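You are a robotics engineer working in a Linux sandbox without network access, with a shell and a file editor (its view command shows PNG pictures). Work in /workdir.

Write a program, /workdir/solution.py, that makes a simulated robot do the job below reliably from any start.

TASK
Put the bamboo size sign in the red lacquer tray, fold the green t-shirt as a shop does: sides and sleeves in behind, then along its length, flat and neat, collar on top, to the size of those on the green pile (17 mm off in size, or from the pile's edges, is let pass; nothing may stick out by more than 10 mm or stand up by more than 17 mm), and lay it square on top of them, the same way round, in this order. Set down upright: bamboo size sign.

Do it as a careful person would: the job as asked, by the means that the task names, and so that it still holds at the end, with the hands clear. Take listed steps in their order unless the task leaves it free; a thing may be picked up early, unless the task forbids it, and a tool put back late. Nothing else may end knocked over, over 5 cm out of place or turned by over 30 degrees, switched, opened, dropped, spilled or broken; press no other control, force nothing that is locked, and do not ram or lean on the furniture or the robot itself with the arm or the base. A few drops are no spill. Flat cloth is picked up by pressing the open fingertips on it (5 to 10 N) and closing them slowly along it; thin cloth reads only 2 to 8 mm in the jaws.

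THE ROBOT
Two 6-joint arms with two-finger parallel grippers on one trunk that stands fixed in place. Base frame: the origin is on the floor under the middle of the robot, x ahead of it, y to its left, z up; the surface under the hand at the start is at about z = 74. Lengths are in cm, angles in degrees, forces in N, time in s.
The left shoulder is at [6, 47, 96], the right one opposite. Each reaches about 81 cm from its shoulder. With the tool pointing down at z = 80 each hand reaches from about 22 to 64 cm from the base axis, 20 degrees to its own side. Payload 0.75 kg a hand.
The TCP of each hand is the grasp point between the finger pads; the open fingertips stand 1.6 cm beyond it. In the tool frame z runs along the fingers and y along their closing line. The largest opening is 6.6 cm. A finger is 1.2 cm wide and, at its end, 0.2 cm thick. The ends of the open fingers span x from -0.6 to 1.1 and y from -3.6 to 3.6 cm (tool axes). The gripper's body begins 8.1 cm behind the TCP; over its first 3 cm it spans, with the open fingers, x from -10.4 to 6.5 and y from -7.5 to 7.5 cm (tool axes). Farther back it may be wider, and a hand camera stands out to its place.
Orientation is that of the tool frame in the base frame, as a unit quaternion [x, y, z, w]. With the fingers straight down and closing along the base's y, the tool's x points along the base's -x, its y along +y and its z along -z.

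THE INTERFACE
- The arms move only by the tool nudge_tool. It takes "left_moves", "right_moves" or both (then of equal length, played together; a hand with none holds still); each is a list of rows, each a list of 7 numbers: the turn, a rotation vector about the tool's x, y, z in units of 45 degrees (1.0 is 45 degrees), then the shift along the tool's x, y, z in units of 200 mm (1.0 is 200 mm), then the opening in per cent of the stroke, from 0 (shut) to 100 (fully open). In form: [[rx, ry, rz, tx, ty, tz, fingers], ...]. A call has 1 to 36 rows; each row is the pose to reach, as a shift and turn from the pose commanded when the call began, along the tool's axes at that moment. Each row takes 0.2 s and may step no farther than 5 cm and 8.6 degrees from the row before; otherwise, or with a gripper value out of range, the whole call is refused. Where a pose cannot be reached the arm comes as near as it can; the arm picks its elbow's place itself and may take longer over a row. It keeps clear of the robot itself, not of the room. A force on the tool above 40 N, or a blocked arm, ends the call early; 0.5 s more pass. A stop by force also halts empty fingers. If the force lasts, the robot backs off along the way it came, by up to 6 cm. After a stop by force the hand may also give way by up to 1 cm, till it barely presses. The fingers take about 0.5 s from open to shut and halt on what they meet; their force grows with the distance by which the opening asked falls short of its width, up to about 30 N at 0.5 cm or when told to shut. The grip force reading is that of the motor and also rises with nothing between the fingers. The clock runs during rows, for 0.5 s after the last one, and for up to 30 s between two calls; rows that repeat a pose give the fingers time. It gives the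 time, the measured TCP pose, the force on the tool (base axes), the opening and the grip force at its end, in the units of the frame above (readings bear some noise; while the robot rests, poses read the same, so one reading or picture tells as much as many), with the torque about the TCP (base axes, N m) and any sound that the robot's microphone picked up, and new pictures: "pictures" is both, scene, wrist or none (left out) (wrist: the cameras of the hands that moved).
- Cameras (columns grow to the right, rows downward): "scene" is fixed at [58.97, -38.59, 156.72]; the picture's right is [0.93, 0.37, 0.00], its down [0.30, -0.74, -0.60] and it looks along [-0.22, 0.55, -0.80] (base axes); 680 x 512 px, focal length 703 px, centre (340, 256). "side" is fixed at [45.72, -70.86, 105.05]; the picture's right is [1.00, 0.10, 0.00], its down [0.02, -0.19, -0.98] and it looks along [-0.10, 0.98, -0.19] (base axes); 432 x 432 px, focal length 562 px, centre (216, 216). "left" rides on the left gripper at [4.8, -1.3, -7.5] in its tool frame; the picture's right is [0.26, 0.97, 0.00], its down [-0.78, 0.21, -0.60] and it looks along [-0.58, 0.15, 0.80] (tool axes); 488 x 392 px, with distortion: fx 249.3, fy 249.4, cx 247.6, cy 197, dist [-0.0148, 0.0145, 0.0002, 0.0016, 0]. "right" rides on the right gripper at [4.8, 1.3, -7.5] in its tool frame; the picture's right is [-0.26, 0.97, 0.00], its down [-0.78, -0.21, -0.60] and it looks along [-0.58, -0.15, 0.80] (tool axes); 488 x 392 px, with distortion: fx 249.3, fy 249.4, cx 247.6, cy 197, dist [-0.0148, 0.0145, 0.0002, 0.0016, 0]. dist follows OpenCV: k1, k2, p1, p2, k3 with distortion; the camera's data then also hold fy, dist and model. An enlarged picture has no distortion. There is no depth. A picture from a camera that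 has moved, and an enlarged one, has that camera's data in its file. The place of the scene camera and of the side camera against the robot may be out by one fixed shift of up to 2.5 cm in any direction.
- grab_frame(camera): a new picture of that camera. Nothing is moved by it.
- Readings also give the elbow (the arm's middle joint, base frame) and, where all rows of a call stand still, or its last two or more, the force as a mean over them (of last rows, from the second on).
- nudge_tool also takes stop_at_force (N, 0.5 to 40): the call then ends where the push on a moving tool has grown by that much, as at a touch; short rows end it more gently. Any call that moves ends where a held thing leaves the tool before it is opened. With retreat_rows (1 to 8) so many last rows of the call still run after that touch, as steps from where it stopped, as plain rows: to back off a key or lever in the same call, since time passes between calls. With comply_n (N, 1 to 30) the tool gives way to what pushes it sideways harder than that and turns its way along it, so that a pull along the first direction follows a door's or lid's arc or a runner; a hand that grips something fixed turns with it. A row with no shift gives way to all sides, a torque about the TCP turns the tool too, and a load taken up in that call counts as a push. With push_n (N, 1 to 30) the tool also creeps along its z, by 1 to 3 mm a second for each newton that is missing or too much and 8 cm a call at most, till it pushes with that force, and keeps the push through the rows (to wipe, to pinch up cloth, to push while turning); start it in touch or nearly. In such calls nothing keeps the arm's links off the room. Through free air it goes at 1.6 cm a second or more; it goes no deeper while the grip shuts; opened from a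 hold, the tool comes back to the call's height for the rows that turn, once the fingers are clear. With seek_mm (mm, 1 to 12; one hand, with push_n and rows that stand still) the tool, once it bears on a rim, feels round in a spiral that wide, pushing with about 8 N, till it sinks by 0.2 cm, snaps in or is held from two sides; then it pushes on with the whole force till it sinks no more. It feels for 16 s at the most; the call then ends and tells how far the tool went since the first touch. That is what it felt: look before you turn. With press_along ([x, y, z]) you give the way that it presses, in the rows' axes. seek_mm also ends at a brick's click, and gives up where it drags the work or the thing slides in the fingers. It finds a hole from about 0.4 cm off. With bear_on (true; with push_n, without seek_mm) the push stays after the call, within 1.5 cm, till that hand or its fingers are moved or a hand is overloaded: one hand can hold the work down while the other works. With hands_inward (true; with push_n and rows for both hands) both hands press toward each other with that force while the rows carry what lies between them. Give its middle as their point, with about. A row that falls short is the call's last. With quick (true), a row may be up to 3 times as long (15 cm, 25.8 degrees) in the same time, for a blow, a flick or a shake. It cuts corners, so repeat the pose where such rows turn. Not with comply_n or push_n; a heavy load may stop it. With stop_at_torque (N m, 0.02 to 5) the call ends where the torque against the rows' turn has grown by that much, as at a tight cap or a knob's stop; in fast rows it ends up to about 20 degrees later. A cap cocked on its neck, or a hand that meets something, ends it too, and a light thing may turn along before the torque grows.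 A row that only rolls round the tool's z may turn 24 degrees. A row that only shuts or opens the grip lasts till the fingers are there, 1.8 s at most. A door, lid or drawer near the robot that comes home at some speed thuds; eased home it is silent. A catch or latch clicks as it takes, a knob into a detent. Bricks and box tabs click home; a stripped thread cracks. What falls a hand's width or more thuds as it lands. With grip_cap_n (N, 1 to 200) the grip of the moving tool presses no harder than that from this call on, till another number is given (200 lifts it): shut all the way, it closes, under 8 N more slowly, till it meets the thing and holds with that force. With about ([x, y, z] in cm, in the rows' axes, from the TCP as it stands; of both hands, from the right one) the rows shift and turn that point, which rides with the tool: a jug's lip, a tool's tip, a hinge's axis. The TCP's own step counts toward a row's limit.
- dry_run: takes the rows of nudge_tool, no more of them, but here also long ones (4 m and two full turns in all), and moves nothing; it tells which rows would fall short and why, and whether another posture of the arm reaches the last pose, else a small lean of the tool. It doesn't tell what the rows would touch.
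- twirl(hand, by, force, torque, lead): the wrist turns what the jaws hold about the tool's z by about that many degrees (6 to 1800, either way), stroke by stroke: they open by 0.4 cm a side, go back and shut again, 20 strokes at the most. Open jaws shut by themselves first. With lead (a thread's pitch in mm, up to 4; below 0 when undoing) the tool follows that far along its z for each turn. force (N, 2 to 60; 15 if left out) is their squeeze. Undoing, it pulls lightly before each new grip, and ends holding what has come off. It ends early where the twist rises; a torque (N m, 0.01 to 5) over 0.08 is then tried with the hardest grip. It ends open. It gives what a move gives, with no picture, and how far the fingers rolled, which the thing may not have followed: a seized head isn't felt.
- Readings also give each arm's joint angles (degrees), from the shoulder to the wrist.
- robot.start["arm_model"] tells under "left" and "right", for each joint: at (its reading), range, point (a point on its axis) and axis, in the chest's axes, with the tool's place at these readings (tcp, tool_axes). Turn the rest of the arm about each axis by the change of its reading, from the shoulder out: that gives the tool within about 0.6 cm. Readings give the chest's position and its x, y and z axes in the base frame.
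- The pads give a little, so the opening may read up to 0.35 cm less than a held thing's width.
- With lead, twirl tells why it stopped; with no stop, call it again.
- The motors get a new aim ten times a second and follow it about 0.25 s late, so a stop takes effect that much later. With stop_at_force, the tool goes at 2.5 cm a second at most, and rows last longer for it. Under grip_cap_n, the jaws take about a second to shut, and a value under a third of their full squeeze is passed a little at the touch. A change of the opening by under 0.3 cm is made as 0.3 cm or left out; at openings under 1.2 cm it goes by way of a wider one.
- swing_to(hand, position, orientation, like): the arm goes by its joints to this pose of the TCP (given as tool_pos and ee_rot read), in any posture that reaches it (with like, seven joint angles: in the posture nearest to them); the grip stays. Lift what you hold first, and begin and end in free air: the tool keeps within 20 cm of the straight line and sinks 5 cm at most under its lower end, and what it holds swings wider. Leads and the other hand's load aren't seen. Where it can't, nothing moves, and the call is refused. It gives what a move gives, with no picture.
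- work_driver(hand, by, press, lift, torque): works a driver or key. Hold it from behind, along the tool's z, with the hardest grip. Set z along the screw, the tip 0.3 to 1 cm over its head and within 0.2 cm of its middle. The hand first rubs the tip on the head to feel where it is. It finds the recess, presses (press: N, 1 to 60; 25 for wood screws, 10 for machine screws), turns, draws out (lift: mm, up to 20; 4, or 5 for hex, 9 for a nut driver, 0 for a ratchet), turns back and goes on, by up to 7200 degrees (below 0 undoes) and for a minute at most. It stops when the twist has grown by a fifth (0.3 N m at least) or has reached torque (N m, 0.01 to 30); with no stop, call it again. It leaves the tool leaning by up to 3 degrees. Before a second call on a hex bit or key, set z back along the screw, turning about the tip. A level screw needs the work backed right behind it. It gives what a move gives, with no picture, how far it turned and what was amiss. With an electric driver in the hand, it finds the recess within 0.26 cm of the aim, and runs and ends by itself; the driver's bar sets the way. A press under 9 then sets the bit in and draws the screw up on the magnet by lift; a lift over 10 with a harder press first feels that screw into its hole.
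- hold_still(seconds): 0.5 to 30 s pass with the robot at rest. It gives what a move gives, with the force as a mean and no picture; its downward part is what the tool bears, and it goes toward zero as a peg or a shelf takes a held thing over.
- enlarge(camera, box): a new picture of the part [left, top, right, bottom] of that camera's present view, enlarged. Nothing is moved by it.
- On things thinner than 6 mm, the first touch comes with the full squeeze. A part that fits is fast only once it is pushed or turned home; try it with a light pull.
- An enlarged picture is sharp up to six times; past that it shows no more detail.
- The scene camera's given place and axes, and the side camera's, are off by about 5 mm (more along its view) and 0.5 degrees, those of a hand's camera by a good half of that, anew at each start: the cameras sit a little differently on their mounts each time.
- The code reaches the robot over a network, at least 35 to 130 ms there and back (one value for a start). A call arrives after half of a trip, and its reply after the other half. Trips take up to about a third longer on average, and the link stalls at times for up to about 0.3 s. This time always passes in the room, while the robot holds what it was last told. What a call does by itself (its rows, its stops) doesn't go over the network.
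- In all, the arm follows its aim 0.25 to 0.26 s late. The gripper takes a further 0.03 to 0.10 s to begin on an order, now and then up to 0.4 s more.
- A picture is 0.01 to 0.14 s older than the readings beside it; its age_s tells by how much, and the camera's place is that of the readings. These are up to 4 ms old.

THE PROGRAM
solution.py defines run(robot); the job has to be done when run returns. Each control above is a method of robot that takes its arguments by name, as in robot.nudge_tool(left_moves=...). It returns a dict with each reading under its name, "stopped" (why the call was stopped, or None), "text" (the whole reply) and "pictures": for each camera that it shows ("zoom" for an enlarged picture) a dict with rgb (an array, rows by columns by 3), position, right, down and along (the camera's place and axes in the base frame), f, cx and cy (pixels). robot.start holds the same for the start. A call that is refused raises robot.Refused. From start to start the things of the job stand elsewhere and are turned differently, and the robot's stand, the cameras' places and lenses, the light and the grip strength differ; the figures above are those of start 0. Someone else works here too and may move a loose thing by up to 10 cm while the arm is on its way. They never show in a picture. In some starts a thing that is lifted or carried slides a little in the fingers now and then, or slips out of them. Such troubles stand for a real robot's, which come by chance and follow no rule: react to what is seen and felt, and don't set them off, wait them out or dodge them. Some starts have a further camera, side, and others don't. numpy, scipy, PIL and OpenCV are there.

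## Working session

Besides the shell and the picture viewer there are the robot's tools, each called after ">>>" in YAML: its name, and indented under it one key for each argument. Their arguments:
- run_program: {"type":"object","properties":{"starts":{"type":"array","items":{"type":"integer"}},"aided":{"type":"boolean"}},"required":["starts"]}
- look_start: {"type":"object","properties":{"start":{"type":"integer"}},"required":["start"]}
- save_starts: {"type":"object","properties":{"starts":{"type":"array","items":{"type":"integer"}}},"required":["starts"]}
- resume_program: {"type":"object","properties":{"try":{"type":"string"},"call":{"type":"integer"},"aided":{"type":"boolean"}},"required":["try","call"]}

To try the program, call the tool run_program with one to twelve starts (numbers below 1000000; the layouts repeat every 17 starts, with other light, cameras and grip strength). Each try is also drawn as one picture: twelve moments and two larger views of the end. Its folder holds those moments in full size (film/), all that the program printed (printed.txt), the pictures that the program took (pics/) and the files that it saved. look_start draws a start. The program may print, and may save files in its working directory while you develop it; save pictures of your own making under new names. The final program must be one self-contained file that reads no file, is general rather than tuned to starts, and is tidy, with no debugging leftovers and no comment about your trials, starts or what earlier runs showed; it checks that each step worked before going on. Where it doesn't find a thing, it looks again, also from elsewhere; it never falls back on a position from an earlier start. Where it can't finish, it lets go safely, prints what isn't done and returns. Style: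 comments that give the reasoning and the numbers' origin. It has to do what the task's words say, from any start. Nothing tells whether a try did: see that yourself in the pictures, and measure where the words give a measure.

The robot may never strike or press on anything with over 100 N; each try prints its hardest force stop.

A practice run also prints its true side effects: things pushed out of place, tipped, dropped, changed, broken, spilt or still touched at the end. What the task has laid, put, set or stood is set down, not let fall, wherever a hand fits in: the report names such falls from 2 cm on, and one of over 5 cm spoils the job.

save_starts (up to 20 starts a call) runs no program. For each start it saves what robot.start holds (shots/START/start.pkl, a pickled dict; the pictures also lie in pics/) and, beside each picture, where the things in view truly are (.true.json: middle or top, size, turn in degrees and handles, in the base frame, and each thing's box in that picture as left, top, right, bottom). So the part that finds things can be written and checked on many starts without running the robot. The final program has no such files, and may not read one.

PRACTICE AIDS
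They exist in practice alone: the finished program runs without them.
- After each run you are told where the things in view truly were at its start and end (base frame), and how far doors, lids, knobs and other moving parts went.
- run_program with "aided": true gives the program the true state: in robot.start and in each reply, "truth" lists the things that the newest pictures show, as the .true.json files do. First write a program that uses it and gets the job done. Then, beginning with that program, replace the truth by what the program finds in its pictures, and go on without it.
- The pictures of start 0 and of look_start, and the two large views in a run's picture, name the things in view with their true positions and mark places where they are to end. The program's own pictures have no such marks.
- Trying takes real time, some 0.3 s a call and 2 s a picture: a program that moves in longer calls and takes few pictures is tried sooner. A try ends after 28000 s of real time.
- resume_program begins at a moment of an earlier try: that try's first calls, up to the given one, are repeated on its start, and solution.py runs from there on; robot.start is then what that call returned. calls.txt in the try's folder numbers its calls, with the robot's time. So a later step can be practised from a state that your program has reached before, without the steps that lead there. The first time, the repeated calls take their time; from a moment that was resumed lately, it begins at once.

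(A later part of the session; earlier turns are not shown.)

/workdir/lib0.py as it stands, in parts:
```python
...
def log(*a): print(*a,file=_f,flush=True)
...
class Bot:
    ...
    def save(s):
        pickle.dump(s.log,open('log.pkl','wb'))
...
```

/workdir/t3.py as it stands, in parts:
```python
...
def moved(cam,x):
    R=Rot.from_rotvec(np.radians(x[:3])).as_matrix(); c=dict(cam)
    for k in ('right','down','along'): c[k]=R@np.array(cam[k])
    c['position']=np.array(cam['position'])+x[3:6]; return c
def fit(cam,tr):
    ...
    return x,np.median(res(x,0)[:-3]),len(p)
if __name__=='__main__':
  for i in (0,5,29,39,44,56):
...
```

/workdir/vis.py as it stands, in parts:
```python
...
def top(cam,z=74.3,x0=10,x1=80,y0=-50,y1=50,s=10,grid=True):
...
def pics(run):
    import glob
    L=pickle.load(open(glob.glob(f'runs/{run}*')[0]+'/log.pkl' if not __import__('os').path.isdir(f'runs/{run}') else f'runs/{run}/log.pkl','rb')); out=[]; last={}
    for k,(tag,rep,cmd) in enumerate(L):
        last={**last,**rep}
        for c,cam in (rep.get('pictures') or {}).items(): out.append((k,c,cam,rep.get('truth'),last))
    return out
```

View /workdir/v/a.jpg

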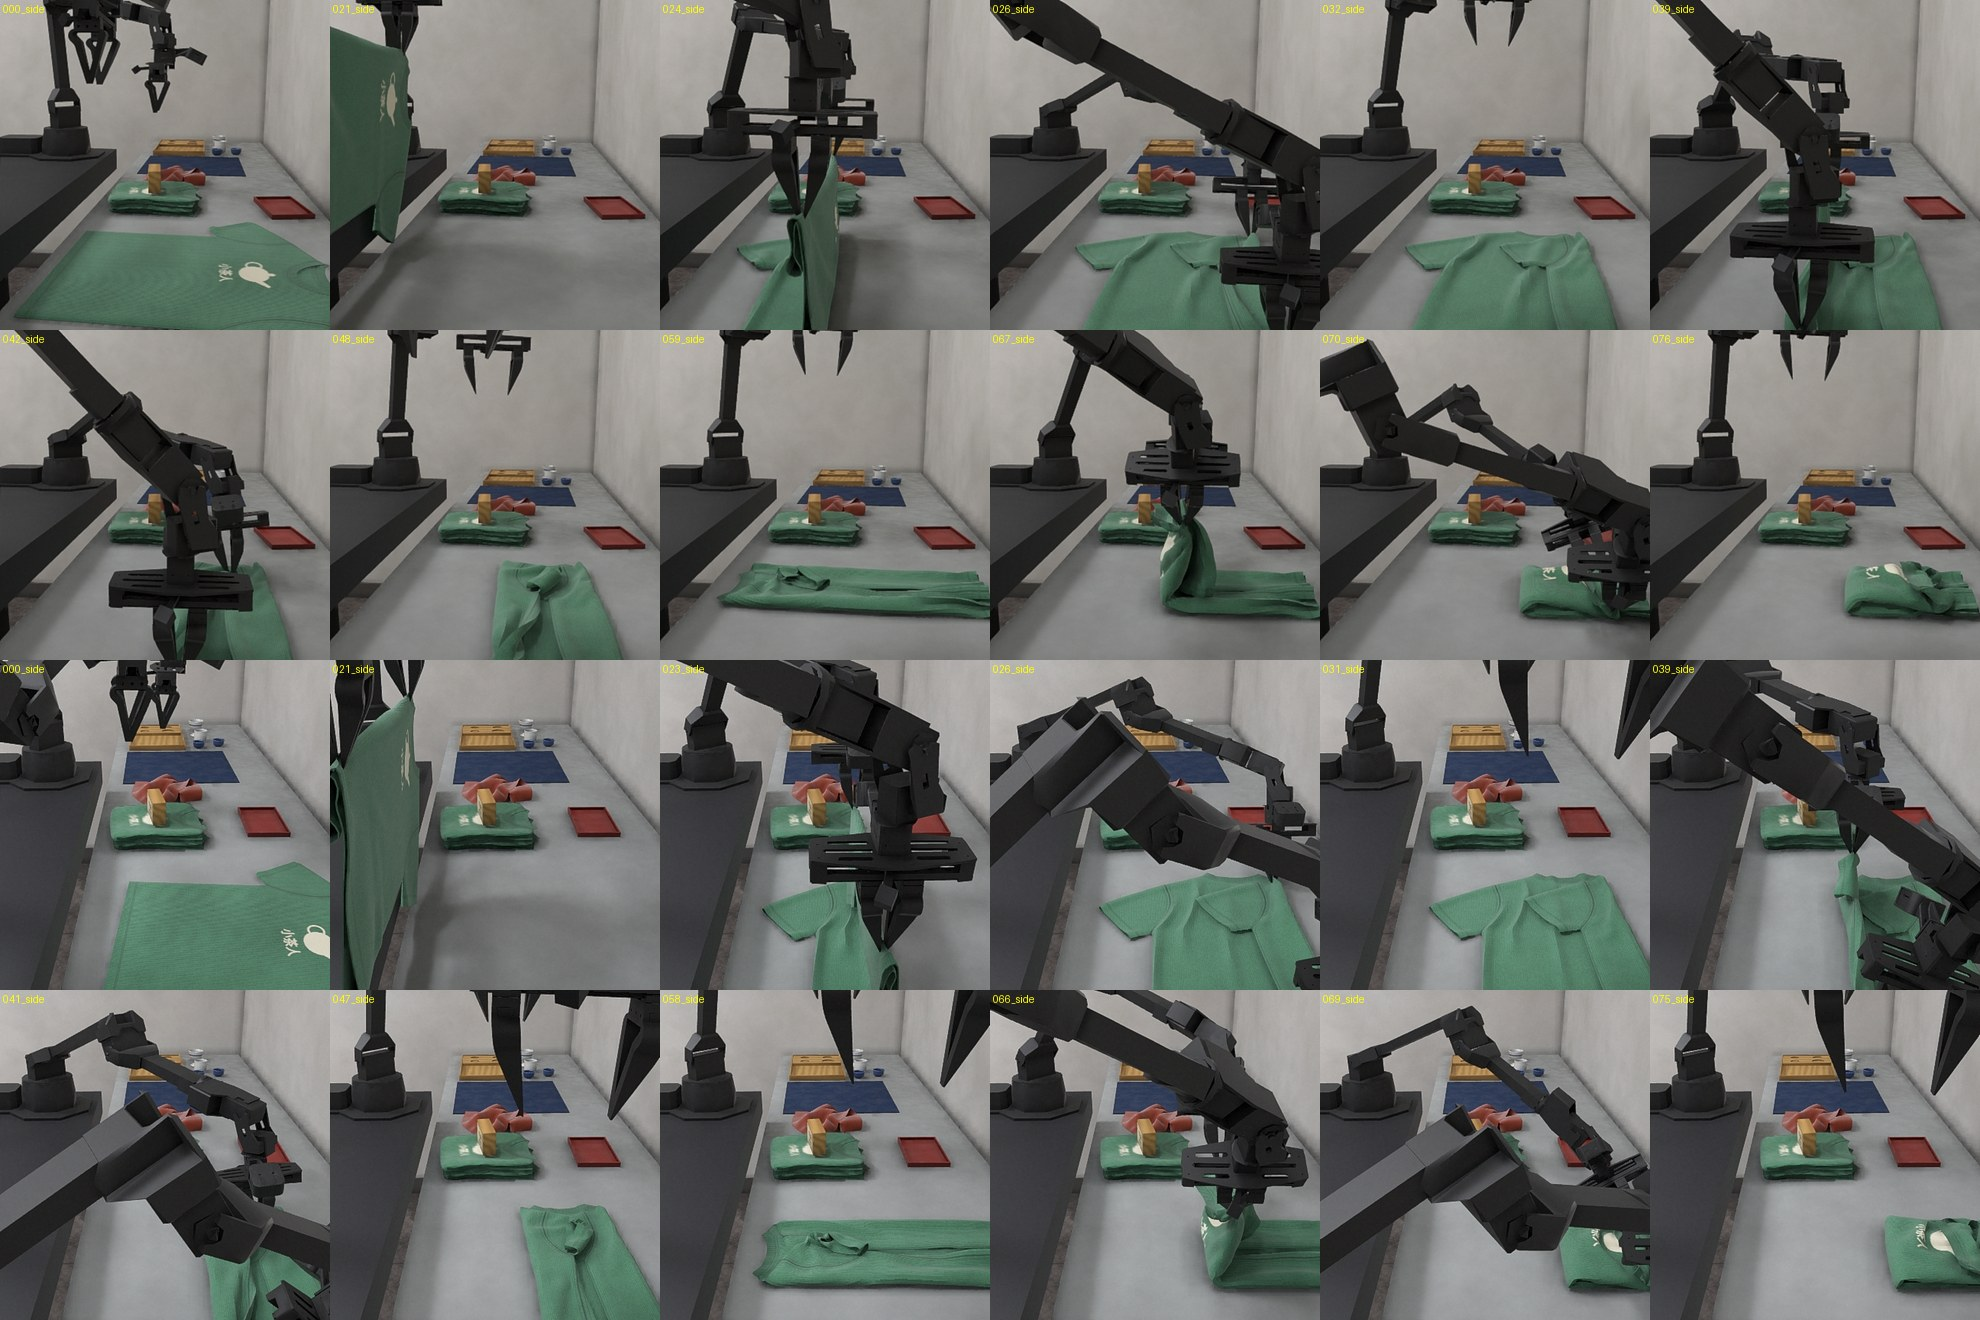

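View /workdir/v/b.jpg

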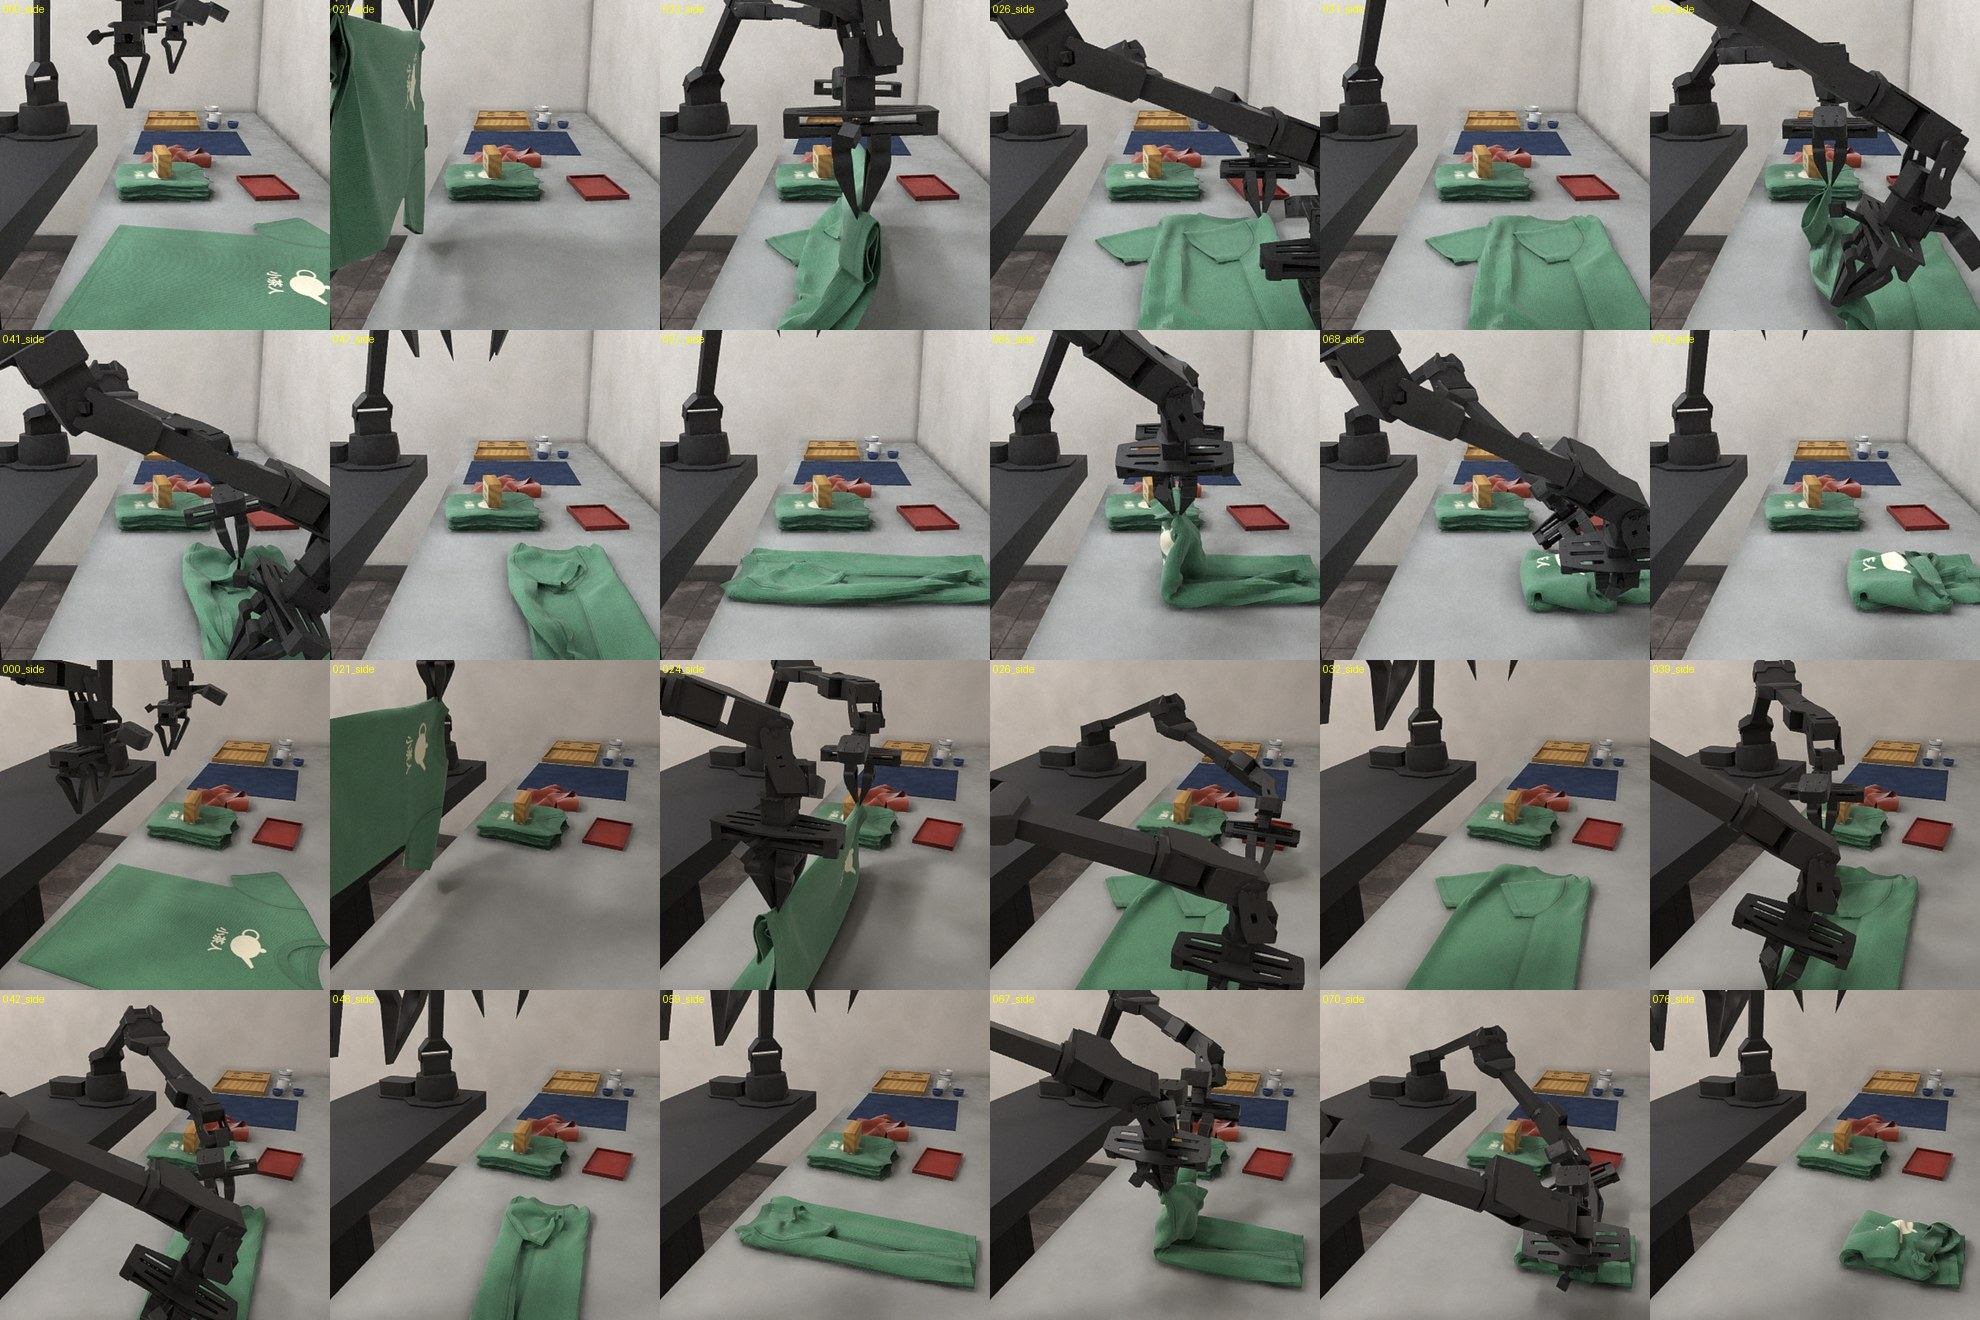

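```bash
cd /workdir && cat > tops.py <<'E'
import sys
from t3 import *
def tops(runs,hands=('right',),s=7,skip=0,box=(14,74,-40,22),out='v/a.jpg'):
    rows=[]
    for r in runs:
        P=pics(r)
        for h in hands:
            Q=[p for p in P if p[1]==h and p[0]>0]
            x=fit(Q[0][2],Q[0][3])[0]; row=[]
            for k,c,cam,tr,_ in Q[skip:]:
                im=top(moved(cam,x),74.6,*box,s=s); cv2.putText(im,f'{r[-7:]} {k}',(20,25),0,.5,(255,255,255)); row.append(im)
            rows.append(np.hstack(row))
    w=max(r.shape[1] for r in rows)
    Image.fromarray(np.vstack([np.pad(r,((0,0),(0,w-r.shape[1]),(0,0))) for r in rows])).save(out,quality=88)
if __name__=='__main__': tops(sys.argv[2:],skip=int(sys.argv[1]),s=6.4)
E
python3 tops.py 1 007_start0 007_start39 007_start44 007_start29; grep -v "^    " runs/007_start0/log.txt | cut -c1-150 | awk '{printf "%s | ", $0} END{print ""}' | sed 's/stop=None//g'; grep -A2 -h "close" runs/007_start*/log.txt | grep -v "^--" | cut -c1-130 | head -48
```

```text
[1] look t=1.8  | SHIRT {'own_corners': [[21.9, 10.6, 74.2], [21.2, -22.7, 74.2], [55.7, -32.0, 74.3], [56.7, 18.5, 74.3]], 'neck': [65.0, -6.9, 74.2], 'top_z': 74.9, ' | SHIRT {'own_corners': [[21.9, 10.6, 74.2], [21.2, -22.7, 74.2], [55.7, -32.0, 74.3], [56.7, 18.5, 74.3]], 'neck': [65.0, -6.9, 74.2], 'top_z': 74.9, ' | [5] to t=3.7  | [6] hover t=4.9  | [7] touch t=6.1  | [8] slide t=11.5  | [9] up t=12.5  | [10] look t=14.5  | SHIRT {'own_corners': [[28.6, -29.4, 74.2], [61.6, -31.0, 74.2], [71.6, -4.9, 74.1], [22.9, 6.5, 74.3]], 'neck': [49.3, 9.8, 74.2], 'top_z': 76.9, 'li | SHIRT {'own_corners': [[28.6, -29.4, 74.2], [61.6, -31.0, 74.2], [71.6, -4.9, 74.1], [22.9, 6.5, 74.3]], 'neck': [49.3, 9.8, 74.2], 'top_z': 76.9, 'li | [13] to t=16.0  | [14] hover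 t=17.2  | [15] press t=18.8  | [16] close t=25.8  | [17] lift t=29.4  | [19] lay t=32.3  | [21] lay t=35.2  | [23] release t=42.0  | [24] look t=43.6  | SHIRT {'own_corners': [[50.0, -31.3, 75.9], [33.5, -31.8, 74.2], [24.8, 2.1, 74.3], [42.0, 3.4, 74.9]], 'neck': [49.2, 10.7, 74.2], 'top_z': 76.4, 'li | [28] to t=45.3  | [29] hover t=46.5  | [30] press t=48.1  | [31] close t=49.6  | [32] over t=52.0  | [34] over t=54.4  | [36] release t=60.9  | [37] look t=62.8  | SHIRT {'own_corners': [[49.7, -31.7, 75.9], [40.8, -30.3, 74.6], [47.7, 2.3, 76.1], [40.4, 2.6, 74.9]], 'neck': [47.0, 10.3, 74.2], 'top_z': 77.9, 'li | [41] to t=64.5  | [42] hover t=65.7  | [43] touch t=66.9  | [44] slide t=72.3  | [45] up t=73.3  | [46] look t=75.1  | SHIRT {'own_corners': [[65.8, -1.6, 75.9], [65.0, -7.1, 77.2], [31.6, -2.0, 76.4], [30.9, -9.4, 74.9]], 'neck': [23.4, -2.3, 74.2], 'top_z': 77.9, 'li | [50] to t=76.9  | [51] hover t=78.1  | [52] press t=79.7  | [53] close t=81.3  | [54] half t=84.0  | [57] half t=87.0  | [59] release t=99.5  | [60] look t=101.5  | SHIRT {'own_corners': [[64.8, -2.0, 75.8], [64.4, -6.0, 76.4], [50.5, -8.7, 75.3], [56.0, -8.7, 76.4]], 'neck': [54.0, -4.7, 78.2], 'top_z': 79.4, 'li | 
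[16] close t=25.8 stop=None
    l p=[39.67  9.18 75.73] d=[ 0.3  -0.55 -0.17] dr=[-0.5 -0.6 -0. ] F=[-1.7, 0.6, 7.7] w=0.32 g=30.5
    r p=[ 35.64 -25.51  75.84] d=[ 0.28  0.24 -0.06] dr=[ 1.1 -0.5 -0.3] F=[-0.9, -0.8, 9.1] w=0.35 g=30.1
[31] close t=49.6 stop=None
    l p=[29.1   0.34 75.7 ] d=[-0.39 -0.75 -0.3 ] dr=[-0.2 -0.4 -0.5] F=[-5.5, 5.9, 7.4] w=0.2 g=30.0
    r p=[ 36.81 -28.67  75.84] d=[-0.36  0.79 -0.16] dr=[0.8 0.  0.1] F=[-7.5, -1.9, 9.3] w=0.26 g=30.1
[53] close t=81.3 stop=None
    l p=[28.59  3.54 76.02] d=[-2.36 -0.91 -0.14] dr=[-0.8 -1.1 -0.8] F=[-6.3, 5.7, 11.0] w=0.46 g=6.2
    r p=[27.98 -8.64 76.15] d=[-1.26  1.24 -0.01] dr=[ 1.7 -0.3  1.2] F=[-7.0, -4.1, 11.6] w=0.49 g=7.7
[16] close t=26.5 stop=None
    l p=[46.14  8.34 75.75] d=[ 1.17 -0.62 -0.15] dr=[-0.8 -0.7  0.3] F=[3.5, -2.3, 7.9] w=0.32 g=32.6
    r p=[ 41.82 -26.02  75.89] d=[ 0.06  0.33 -0.01] dr=[ 1.  -0.6 -0.2] F=[-1.4, -0.1, 7.9] w=0.61 g=4.7
[31] close t=46.9 stop=None
    l p=[31.99  0.17 75.7 ] d=[-2.7  -0.91 -0.3 ] dr=[-0.8 -0.7 -0.2] F=[-6.2, 7.4, 8.3] w=0.23 g=32.8
    r p=[ 41.84 -28.6   75.88] d=[-2.21  0.55 -0.12] dr=[-0.6  0.1  0.4] F=[-6.2, -1.7, 9.1] w=0.25 g=27.2
[53] close t=79.7 stop=None
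    l p=[32.23  1.79 76.  ] d=[-2.48 -1.52 -0.16] dr=[-1.  -0.7 -0.6] F=[-5.3, 4.5, 9.7] w=0.49 g=33.2
    r p=[ 31.65 -10.05  76.38] d=[-2.69  1.75  0.22] dr=[ 0.  -0.4  0.9] F=[-6.3, -4.2, 11.8] w=0.7 g=3.6
[16] close t=21.0 stop=None
    l p=[38.44  9.17 75.87] d=[ 0.75 -0.14 -0.03] dr=[-0.2 -1.   0.1] F=[-1.0, 2.3, 9.7] w=0.35 g=27.4
    r p=[ 35.16 -25.5   75.77] d=[ 0.22  0.55 -0.13] dr=[ 1.  -0.6 -0.1] F=[-2.2, -0.9, 8.1] w=0.39 g=27.0
[31] close t=40.9 stop=None
    l p=[28.64  1.27 75.93] d=[-0.37 -0.45 -0.07] dr=[-0.3 -0.5 -0.4] F=[-6.1, 6.7, 8.2] w=0.2 g=27.1
    r p=[ 35.98 -27.93  75.8 ] d=[-0.42  0.68 -0.2 ] dr=[1.1 0.  0.2] F=[-6.5, -2.6, 10.1] w=0.35 g=4.6
[53] close t=72.6 stop=None
    l p=[29.42  3.71 76.23] d=[-1.85 -0.88  0.07] dr=[-1.  -0.7 -1. ] F=[-5.3, 2.7, 10.2] w=0.31 g=26.8
    r p=[28.53 -8.48 75.92] d=[-1.49  1.58 -0.24] dr=[ 1.7 -0.2  1.3] F=[-6.2, -3.5, 11.8] w=0.66 g=8.7
[16] close t=20.6 stop=None
    l p=[46.32  9.   75.68] d=[ 1.08 -0.67 -0.22] dr=[-0.5 -1.3  0.2] F=[1.5, -0.9, 7.0] w=0.31 g=19.9
    r p=[ 40.6  -25.06  75.89] d=[ 0.23  0.59 -0.01] dr=[ 1. -1.  0.] F=[-0.4, 0.1, 9.8] w=0.34 g=25.0
[31] close t=41.1 stop=None
    l p=[31.9   1.11 75.67] d=[-2.44 -0.82 -0.33] dr=[ 5.8 -1.1 -0.4] F=[-6.5, 7.8, 9.3] w=0.28 g=3.6
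    r p=[ 37.85 -27.23  75.82] d=[-1.42 -0.5  -0.18] dr=[ 0.6 -0.3 -0.4] F=[-4.1, -5.2, 8.3] w=0.2 g=24.7
[53] close t=68.7 stop=None
    l p=[29.03  5.43 75.9 ] d=[-4.2  -1.63 -0.26] dr=[ 5.1 -1.3 -0.5] F=[-6.3, 5.6, 11.1] w=0.67 g=3.5
    r p=[28.33 -7.3  76.43] d=[-2.86  0.57  0.27] dr=[ 1.7 -0.7  0.9] F=[-5.2, -5.1, 11.6] w=0.45 g=24.9
```

View /workdir/v/a.jpg

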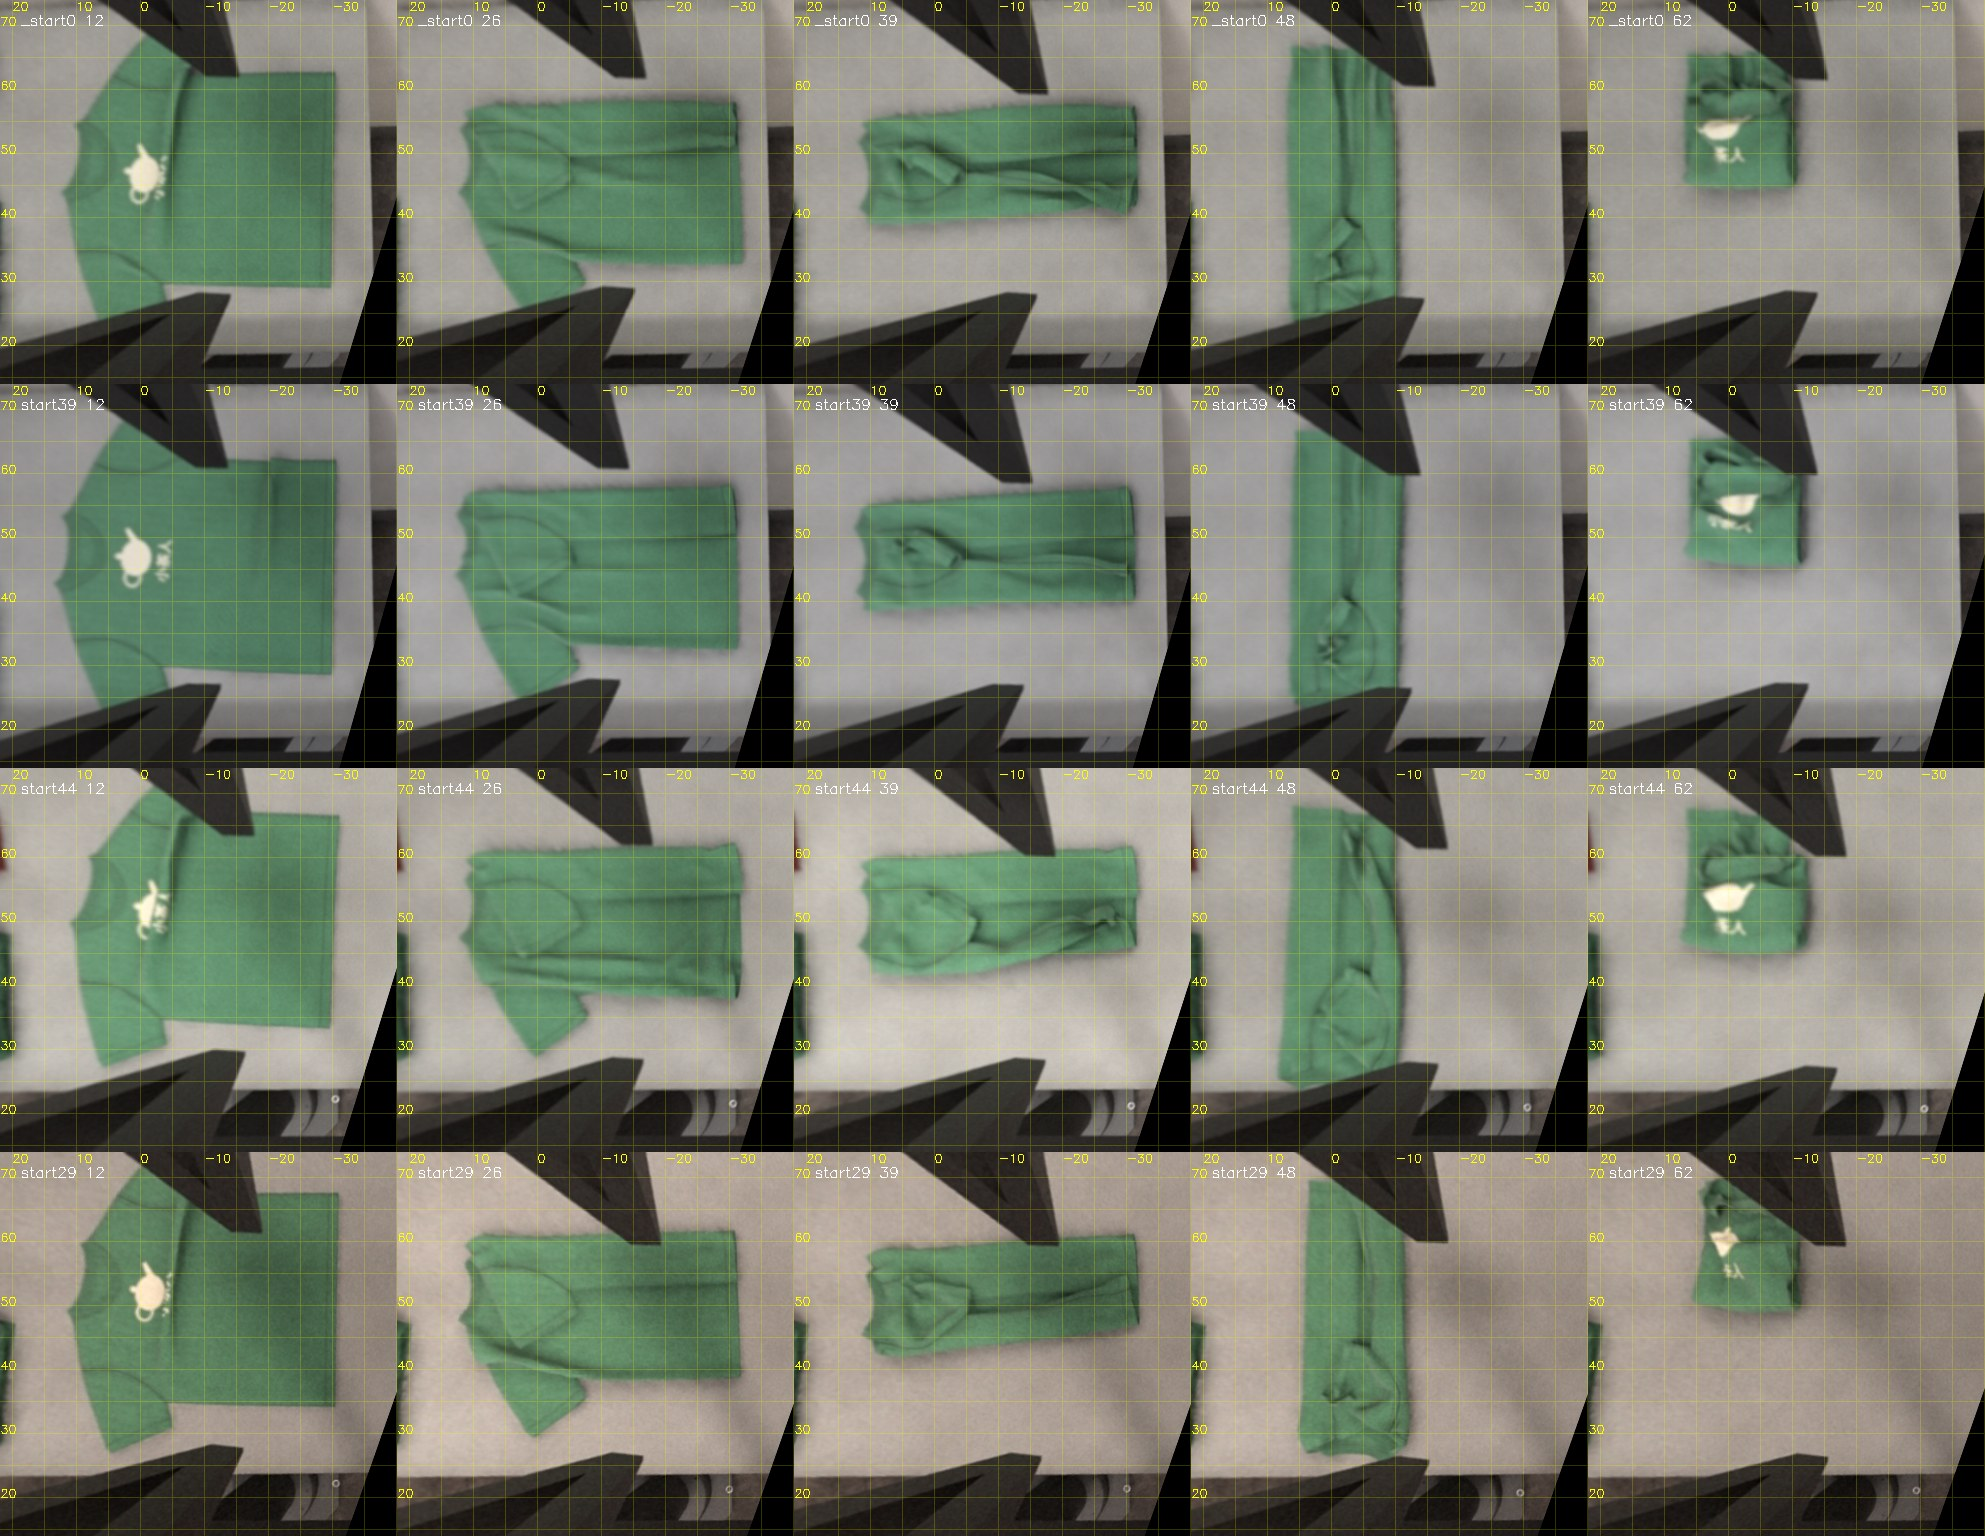

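```bash
cd /workdir && python3 - <<'E'
import pickle,glob
for f in sorted(glob.glob('runs/007*/log.pkl')):
    L=pickle.load(open(f,'rb'))
    for k,(t,r,c) in enumerate(L[1:],1):
        x=[l for l in r['text'].split('\n') if not l.startswith(('left_','right_','chest','time','left joints','right joints'))]
        if x and not t.startswith('pic'): print(f[5:16],k,t,[s[:300] for s in x])
E
grep -v SHIRT runs/007_start44/log.txt | sed -n '4,66p' | cut -c1-120; grep SHIRT runs/007_start39/log.txt | uniq | cut -c1-200
```

```text
007_start0/ 36 release ['left hand out of reach, approached as far as the arm can: row 5 (row 5: joint 2 at its end (1 is at the shoulder); short by 1.1 cm and 0.0 degrees)']
007_start29 21 lay ['left hand out of reach, approached as far as the arm can: row 12 (row 12: joint 2 at its end (1 is at the shoulder); short by 1.5 cm and 0.0 degrees)']
007_start29 57 half ['left hand out of reach, approached as far as the arm can: row 11 (row 11: joint 2 at its end (1 is at the shoulder); short by 0.7 cm and 0.0 degrees)']
007_start39 36 release ['left hand out of reach, approached as far as the arm can: row 5 (row 5: joint 2 at its end (1 is at the shoulder); short by 0.8 cm and 0.0 degrees)']
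007_start44 7 touch ['left hand out of reach, approached as far as the arm can: row 1 (row 1: joint 2 at its end (1 is at the shoulder); short by 0.2 cm and 0.0 degrees)']
007_start44 21 lay ['left hand out of reach, approached as far as the arm can: row 11 (row 11: joint 2 at its end (1 is at the shoulder); short by 1.0 cm and 2.0 degrees)']
007_start44 36 release ['left hand out of reach, approached as far as the arm can: row 5 (row 5: joint 2 at its end (1 is at the shoulder); short by 1.0 cm and 0.0 degrees)']
UNREACHABLE left [61.6 -1.7 73. ]
[5] to t=3.7 stop=None
    l p=[60.75 -0.69 82.  ] d=[-0.01  0.25 -0.33] dr=[1.4 0.5 0.2] F=[-11.1, 10.3, 2.2] w=0.0 g=18.6
    r p=[ 34.54 -19.36  82.94] d=[0.01 0.4  0.14] dr=[ 0.8 -0.6  0. ] F=[0.8, 0.0, 1.2] w=0.0 g=17.8
[6] hover t=4.9 stop=None
    l p=[60.68 -0.65 76.14] d=[-0.08  0.42 -0.19] dr=[1.1 0.3 0.2] F=[-8.0, 6.9, 3.9] w=0.0 g=18.4
    r p=[ 34.52 -19.41  77.18] d=[0.   0.54 0.38] dr=[ 0.7 -0.6  0. ] F=[0.5, 1.2, 2.7] w=0.0 g=17.8
UNREACHABLE left [61.6 -1.7 72.8]
[7] touch t=5.7 stop=None
    l p=[60.78 -0.74 76.27] d=[0.02 0.2  1.34] dr=[ 0.7 -0.1  0.1] F=[-0.7, 0.0, 2.0] w=0.0 g=18.1
    r p=[ 34.43 -19.46  76.41] d=[-0.1   0.3   1.01] dr=[ 0.6 -0.5  0. ] F=[-0.8, -0.3, 1.9] w=0.0 g=18.1
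[8] slide t=11.1 stop=None
    l p=[40.27  1.76 75.65] d=[1.97 0.26 0.25] dr=[-0.  -1.3  0.7] F=[-0.3, 3.9, 8.0] w=0.0 g=18.2
    r p=[ 60.12 -22.76  75.87] d=[-0.1  -0.23  0.47] dr=[ 0.6  0.4 -0.5] F=[-12.0, -5.7, 4.9] w=0.0 g=17.9
[9] up t=12.1 stop=None
    l p=[38.52  1.75 80.43] d=[ 0.22  0.25 -1.97] dr=[ 1.8  0.5 -0.2] F=[2.0, -2.4, -2.7] w=0.0 g=19.0
    r p=[ 59.58 -22.93  80.46] d=[-0.64 -0.4  -1.94] dr=[-0.2  1.8 -0.3] F=[0.4, -0.5, -3.1] w=0.0 g=17.9
[10] look t=13.9 stop=None
    l p=[ 38.34  18.91 113.36] d=[ 0.34 -1.09 -1.24] dr=[1.  0.7 0.4] F=[0.3, -0.5, -2.9] w=6.61 g=0.0
    r p=[ 39.05 -31.41 113.59] d=[ 0.05 -0.41 -1.01] dr=[0.2 1.1 0.2] F=[-1.6, -1.0, -3.4] w=6.61 g=0.1
[13] to t=15.6 stop=None
    l p=[45.62  9.61 82.84] d=[ 0.25 -0.04  0.04] dr=[ 0.8 -0.1  0.5] F=[-7.4, 7.2, 0.8] w=3.61 g=0.1
    r p=[ 40.42 -25.21  83.14] d=[0.03 0.29 0.34] dr=[ 0.8 -0.4  0.4] F=[1.3, -0.6, 2.3] w=3.61 g=0.0
[14] hover t=16.8 stop=None
    l p=[46.    9.2  76.93] d=[ 0.76 -0.47  0.13] dr=[ 0.  -0.6  0.2] F=[0.1, -0.8, 2.1] w=3.61 g=0.1
    r p=[ 40.43 -25.21  77.28] d=[0.06 0.44 0.48] dr=[ 0.8 -0.4  0.4] F=[0.6, 1.1, 3.0] w=3.61 g=0.1
[15] press t=18.4 stop=None
    l p=[46.13  9.07 75.65] d=[ 0.89 -0.6  -0.35] dr=[-0.4 -0.9  0.2] F=[-7.8, 6.6, 13.9] w=3.61 g=0.1
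    r p=[ 40.57 -25.16  75.9 ] d=[ 0.2   0.49 -0.1 ] dr=[ 0.9 -0.7  0.2] F=[-5.9, -4.8, 20.3] w=3.64 g=1.4
[16] close t=20.6 stop=None
    l p=[46.32  9.   75.68] d=[ 1.08 -0.67 -0.22] dr=[-0.5 -1.3  0.2] F=[1.5, -0.9, 7.0] w=0.31 g=19.9
    r p=[ 40.6  -25.06  75.89] d=[ 0.23  0.59 -0.01] dr=[ 1. -1.  0.] F=[-0.4, 0.1, 9.8] w=0.34 g=25.0
[17] lift t=24.2 stop=None
    l p=[ 25.9    7.89 110.22] d=[ 0.6  -0.61 -2.38] dr=[ 1.8 -0.2 -0.4] F=[-0.1, 0.5, -3.2] w=0.31 g=20.1
    r p=[ 25.21 -28.2  111.  ] d=[-0.09 -0.4  -1.6 ] dr=[-0.1  0.4  0. ] F=[0.3, 0.1, -3.9] w=0.34 g=25.0
[19] lay t=27.1 stop=None
    l p=[44.53  8.39 91.17] d=[ 0.23 -0.11 -1.43] dr=[ 0.8  0.  -0. ] F=[-8.3, 8.3, -1.5] w=0.31 g=19.6
    r p=[ 43.36 -27.5   91.81] d=[-0.94  0.3  -0.79] dr=[0.4 0.4 0. ] F=[-6.4, -3.0, -1.0] w=0.34 g=25.5
UNREACHABLE left [61.3  8.5 74.2]
[21] lay t=30.0 stop=None
    l p=[59.07  9.14 76.23] d=[-2.23 -0.49 -0.1 ] dr=[ 6.6  0.2 -0.2] F=[-12.4, 5.3, 3.4] w=0.31 g=20.0
    r p=[ 59.28 -27.3   76.7 ] d=[-2.02  0.5  -0.1 ] dr=[0.6 0.4 0. ] F=[-11.3, -3.0, 2.3] w=0.34 g=24.8
[23] release t=32.7 stop=None
    l p=[59.11  8.93 81.15] d=[-2.19 -0.7  -2.18] dr=[ 7.1  1.3 -0.1] F=[-0.9, 2.3, -4.2] w=3.3 g=0.1
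    r p=[ 58.96 -27.54  81.76] d=[-2.34  0.26 -2.04] dr=[-0.1  2.   0.2] F=[0.1, 0.9, -4.3] w=3.33 g=0.1
[24] look t=34.5 stop=None
    l p=[ 35.54  15.24 115.24] d=[-2.46 -4.76  0.64] dr=[ 6.6 -0.2 -0.1] F=[-5.6, 6.5, -6.4] w=6.55 g=0.0
    r p=[ 37.85 -31.67 113.44] d=[-1.15 -0.67 -1.16] dr=[0.3 1.  0.2] F=[0.0, -0.7, -3.2] w=6.58 g=0.1
[28] to t=36.3 stop=None
    l p=[29.21  0.94 80.79] d=[-2.22 -0.63 -2.01] dr=[ 7.  -0.6 -0.2] F=[-4.1, 8.8, 1.3] w=3.61 g=0.1
    r p=[ 36.87 -29.28  83.22] d=[-1.63 -0.5   0.42] dr=[ 1.  -0.6  0.2] F=[1.2, 0.5, 2.3] w=3.64 g=0.0
[29] hover t=37.5 stop=None
    l p=[30.71  1.3  75.78] d=[-1.83 -0.59 -1.02] dr=[ 6.  -0.9  0.4] F=[-0.6, -0.5, 2.9] w=3.61 g=0.0
    r p=[ 37.37 -28.97  76.83] d=[-1.94 -0.44  0.03] dr=[ 0.5  0.2 -0.1] F=[-4.1, -2.9, 3.3] w=3.64 g=0.0
[30] press t=39.6 stop=None
    l p=[30.89  1.07 75.65] d=[-1.65 -0.82 -0.35] dr=[ 5.2 -1.4  0.3] F=[-0.7, 0.3, 13.8] w=3.56 g=0.1
    r p=[ 37.87 -28.62  75.76] d=[-1.44 -0.09 -0.24] dr=[ 0.8 -0.6 -0.1] F=[-5.6, -4.5, 17.5] w=3.64 g=0.7
[31] close t=41.1 stop=None
    l p=[31.9   1.11 75.67] d=[-2.44 -0.82 -0.33] dr=[ 5.8 -1.1 -0.4] F=[-6.5, 7.8, 9.3] w=0.28 g=3.6
    r p=[ 37.85 -27.23  75.82] d=[-1.42 -0.5  -0.18] dr=[ 0.6 -0.3 -0.4] F=[-4.1, -5.2, 8.3] w=0.2 g=24.7
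[32] over t=43.6 stop=None
    l p=[41.81  0.5  85.65] d=[-2.27 -1.41 -1.35] dr=[ 6.8 -0.5  0.3] F=[-8.5, 11.1, -0.4] w=0.25 g=2.3
    r p=[ 43.1  -26.92  81.06] d=[-1.95 -0.08 -0.63] dr=[ 0.5 -0.3  0.2] F=[-7.8, -3.7, 0.7] w=0.17 g=25.3
SHIRT {'own_corners': [[27.1, 11.1, 74.2], [24.0, -22.1, 74.2], [57.7, -33.8, 74.3], [62.4, 16.4, 74.3]], 'neck': [68.8, -9.5, 74.2], 'top_z': 74.8, 'lies_open': 1.0}
SHIRT {'own_corners': [[28.1, -29.5, 74.2], [61.2, -30.9, 74.2], [72.0, -0.1, 74.2], [22.1, 6.0, 74.2]], 'neck': [48.1, 11.8, 74.2], 'top_z': 75.7, 'lies_open': 1.0}
SHIRT {'own_corners': [[49.6, -31.2, 75.2], [32.8, -31.0, 74.2], [24.5, 3.3, 74.3], [41.5, 3.8, 75.0]], 'neck': [49.0, 11.6, 74.2], 'top_z': 75.9, 'lies_open': 0.75}
SHIRT {'own_corners': [[49.2, -31.3, 75.1], [43.3, -30.4, 76.9], [48.6, 2.6, 75.6], [40.0, 3.0, 75.2]], 'neck': [46.8, 11.3, 74.2], 'top_z': 77.7, 'lies_open': 0.49}
SHIRT {'own_corners': [[66.1, -2.5, 75.0], [64.9, -8.0, 76.9], [32.6, -0.8, 75.7], [31.5, -9.5, 75.1]], 'neck': [23.7, -2.1, 74.2], 'top_z': 77.7, 'lies_open': 0.49}
SHIRT {'own_corners': [[65.2, -2.0, 74.9], [63.9, -6.8, 76.9], [55.0, -0.2, 74.8], [57.5, -10.6, 75.5]], 'neck': [55.1, -5.1, 77.5], 'top_z': 78.9, 'lies_open': 0.24}
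```

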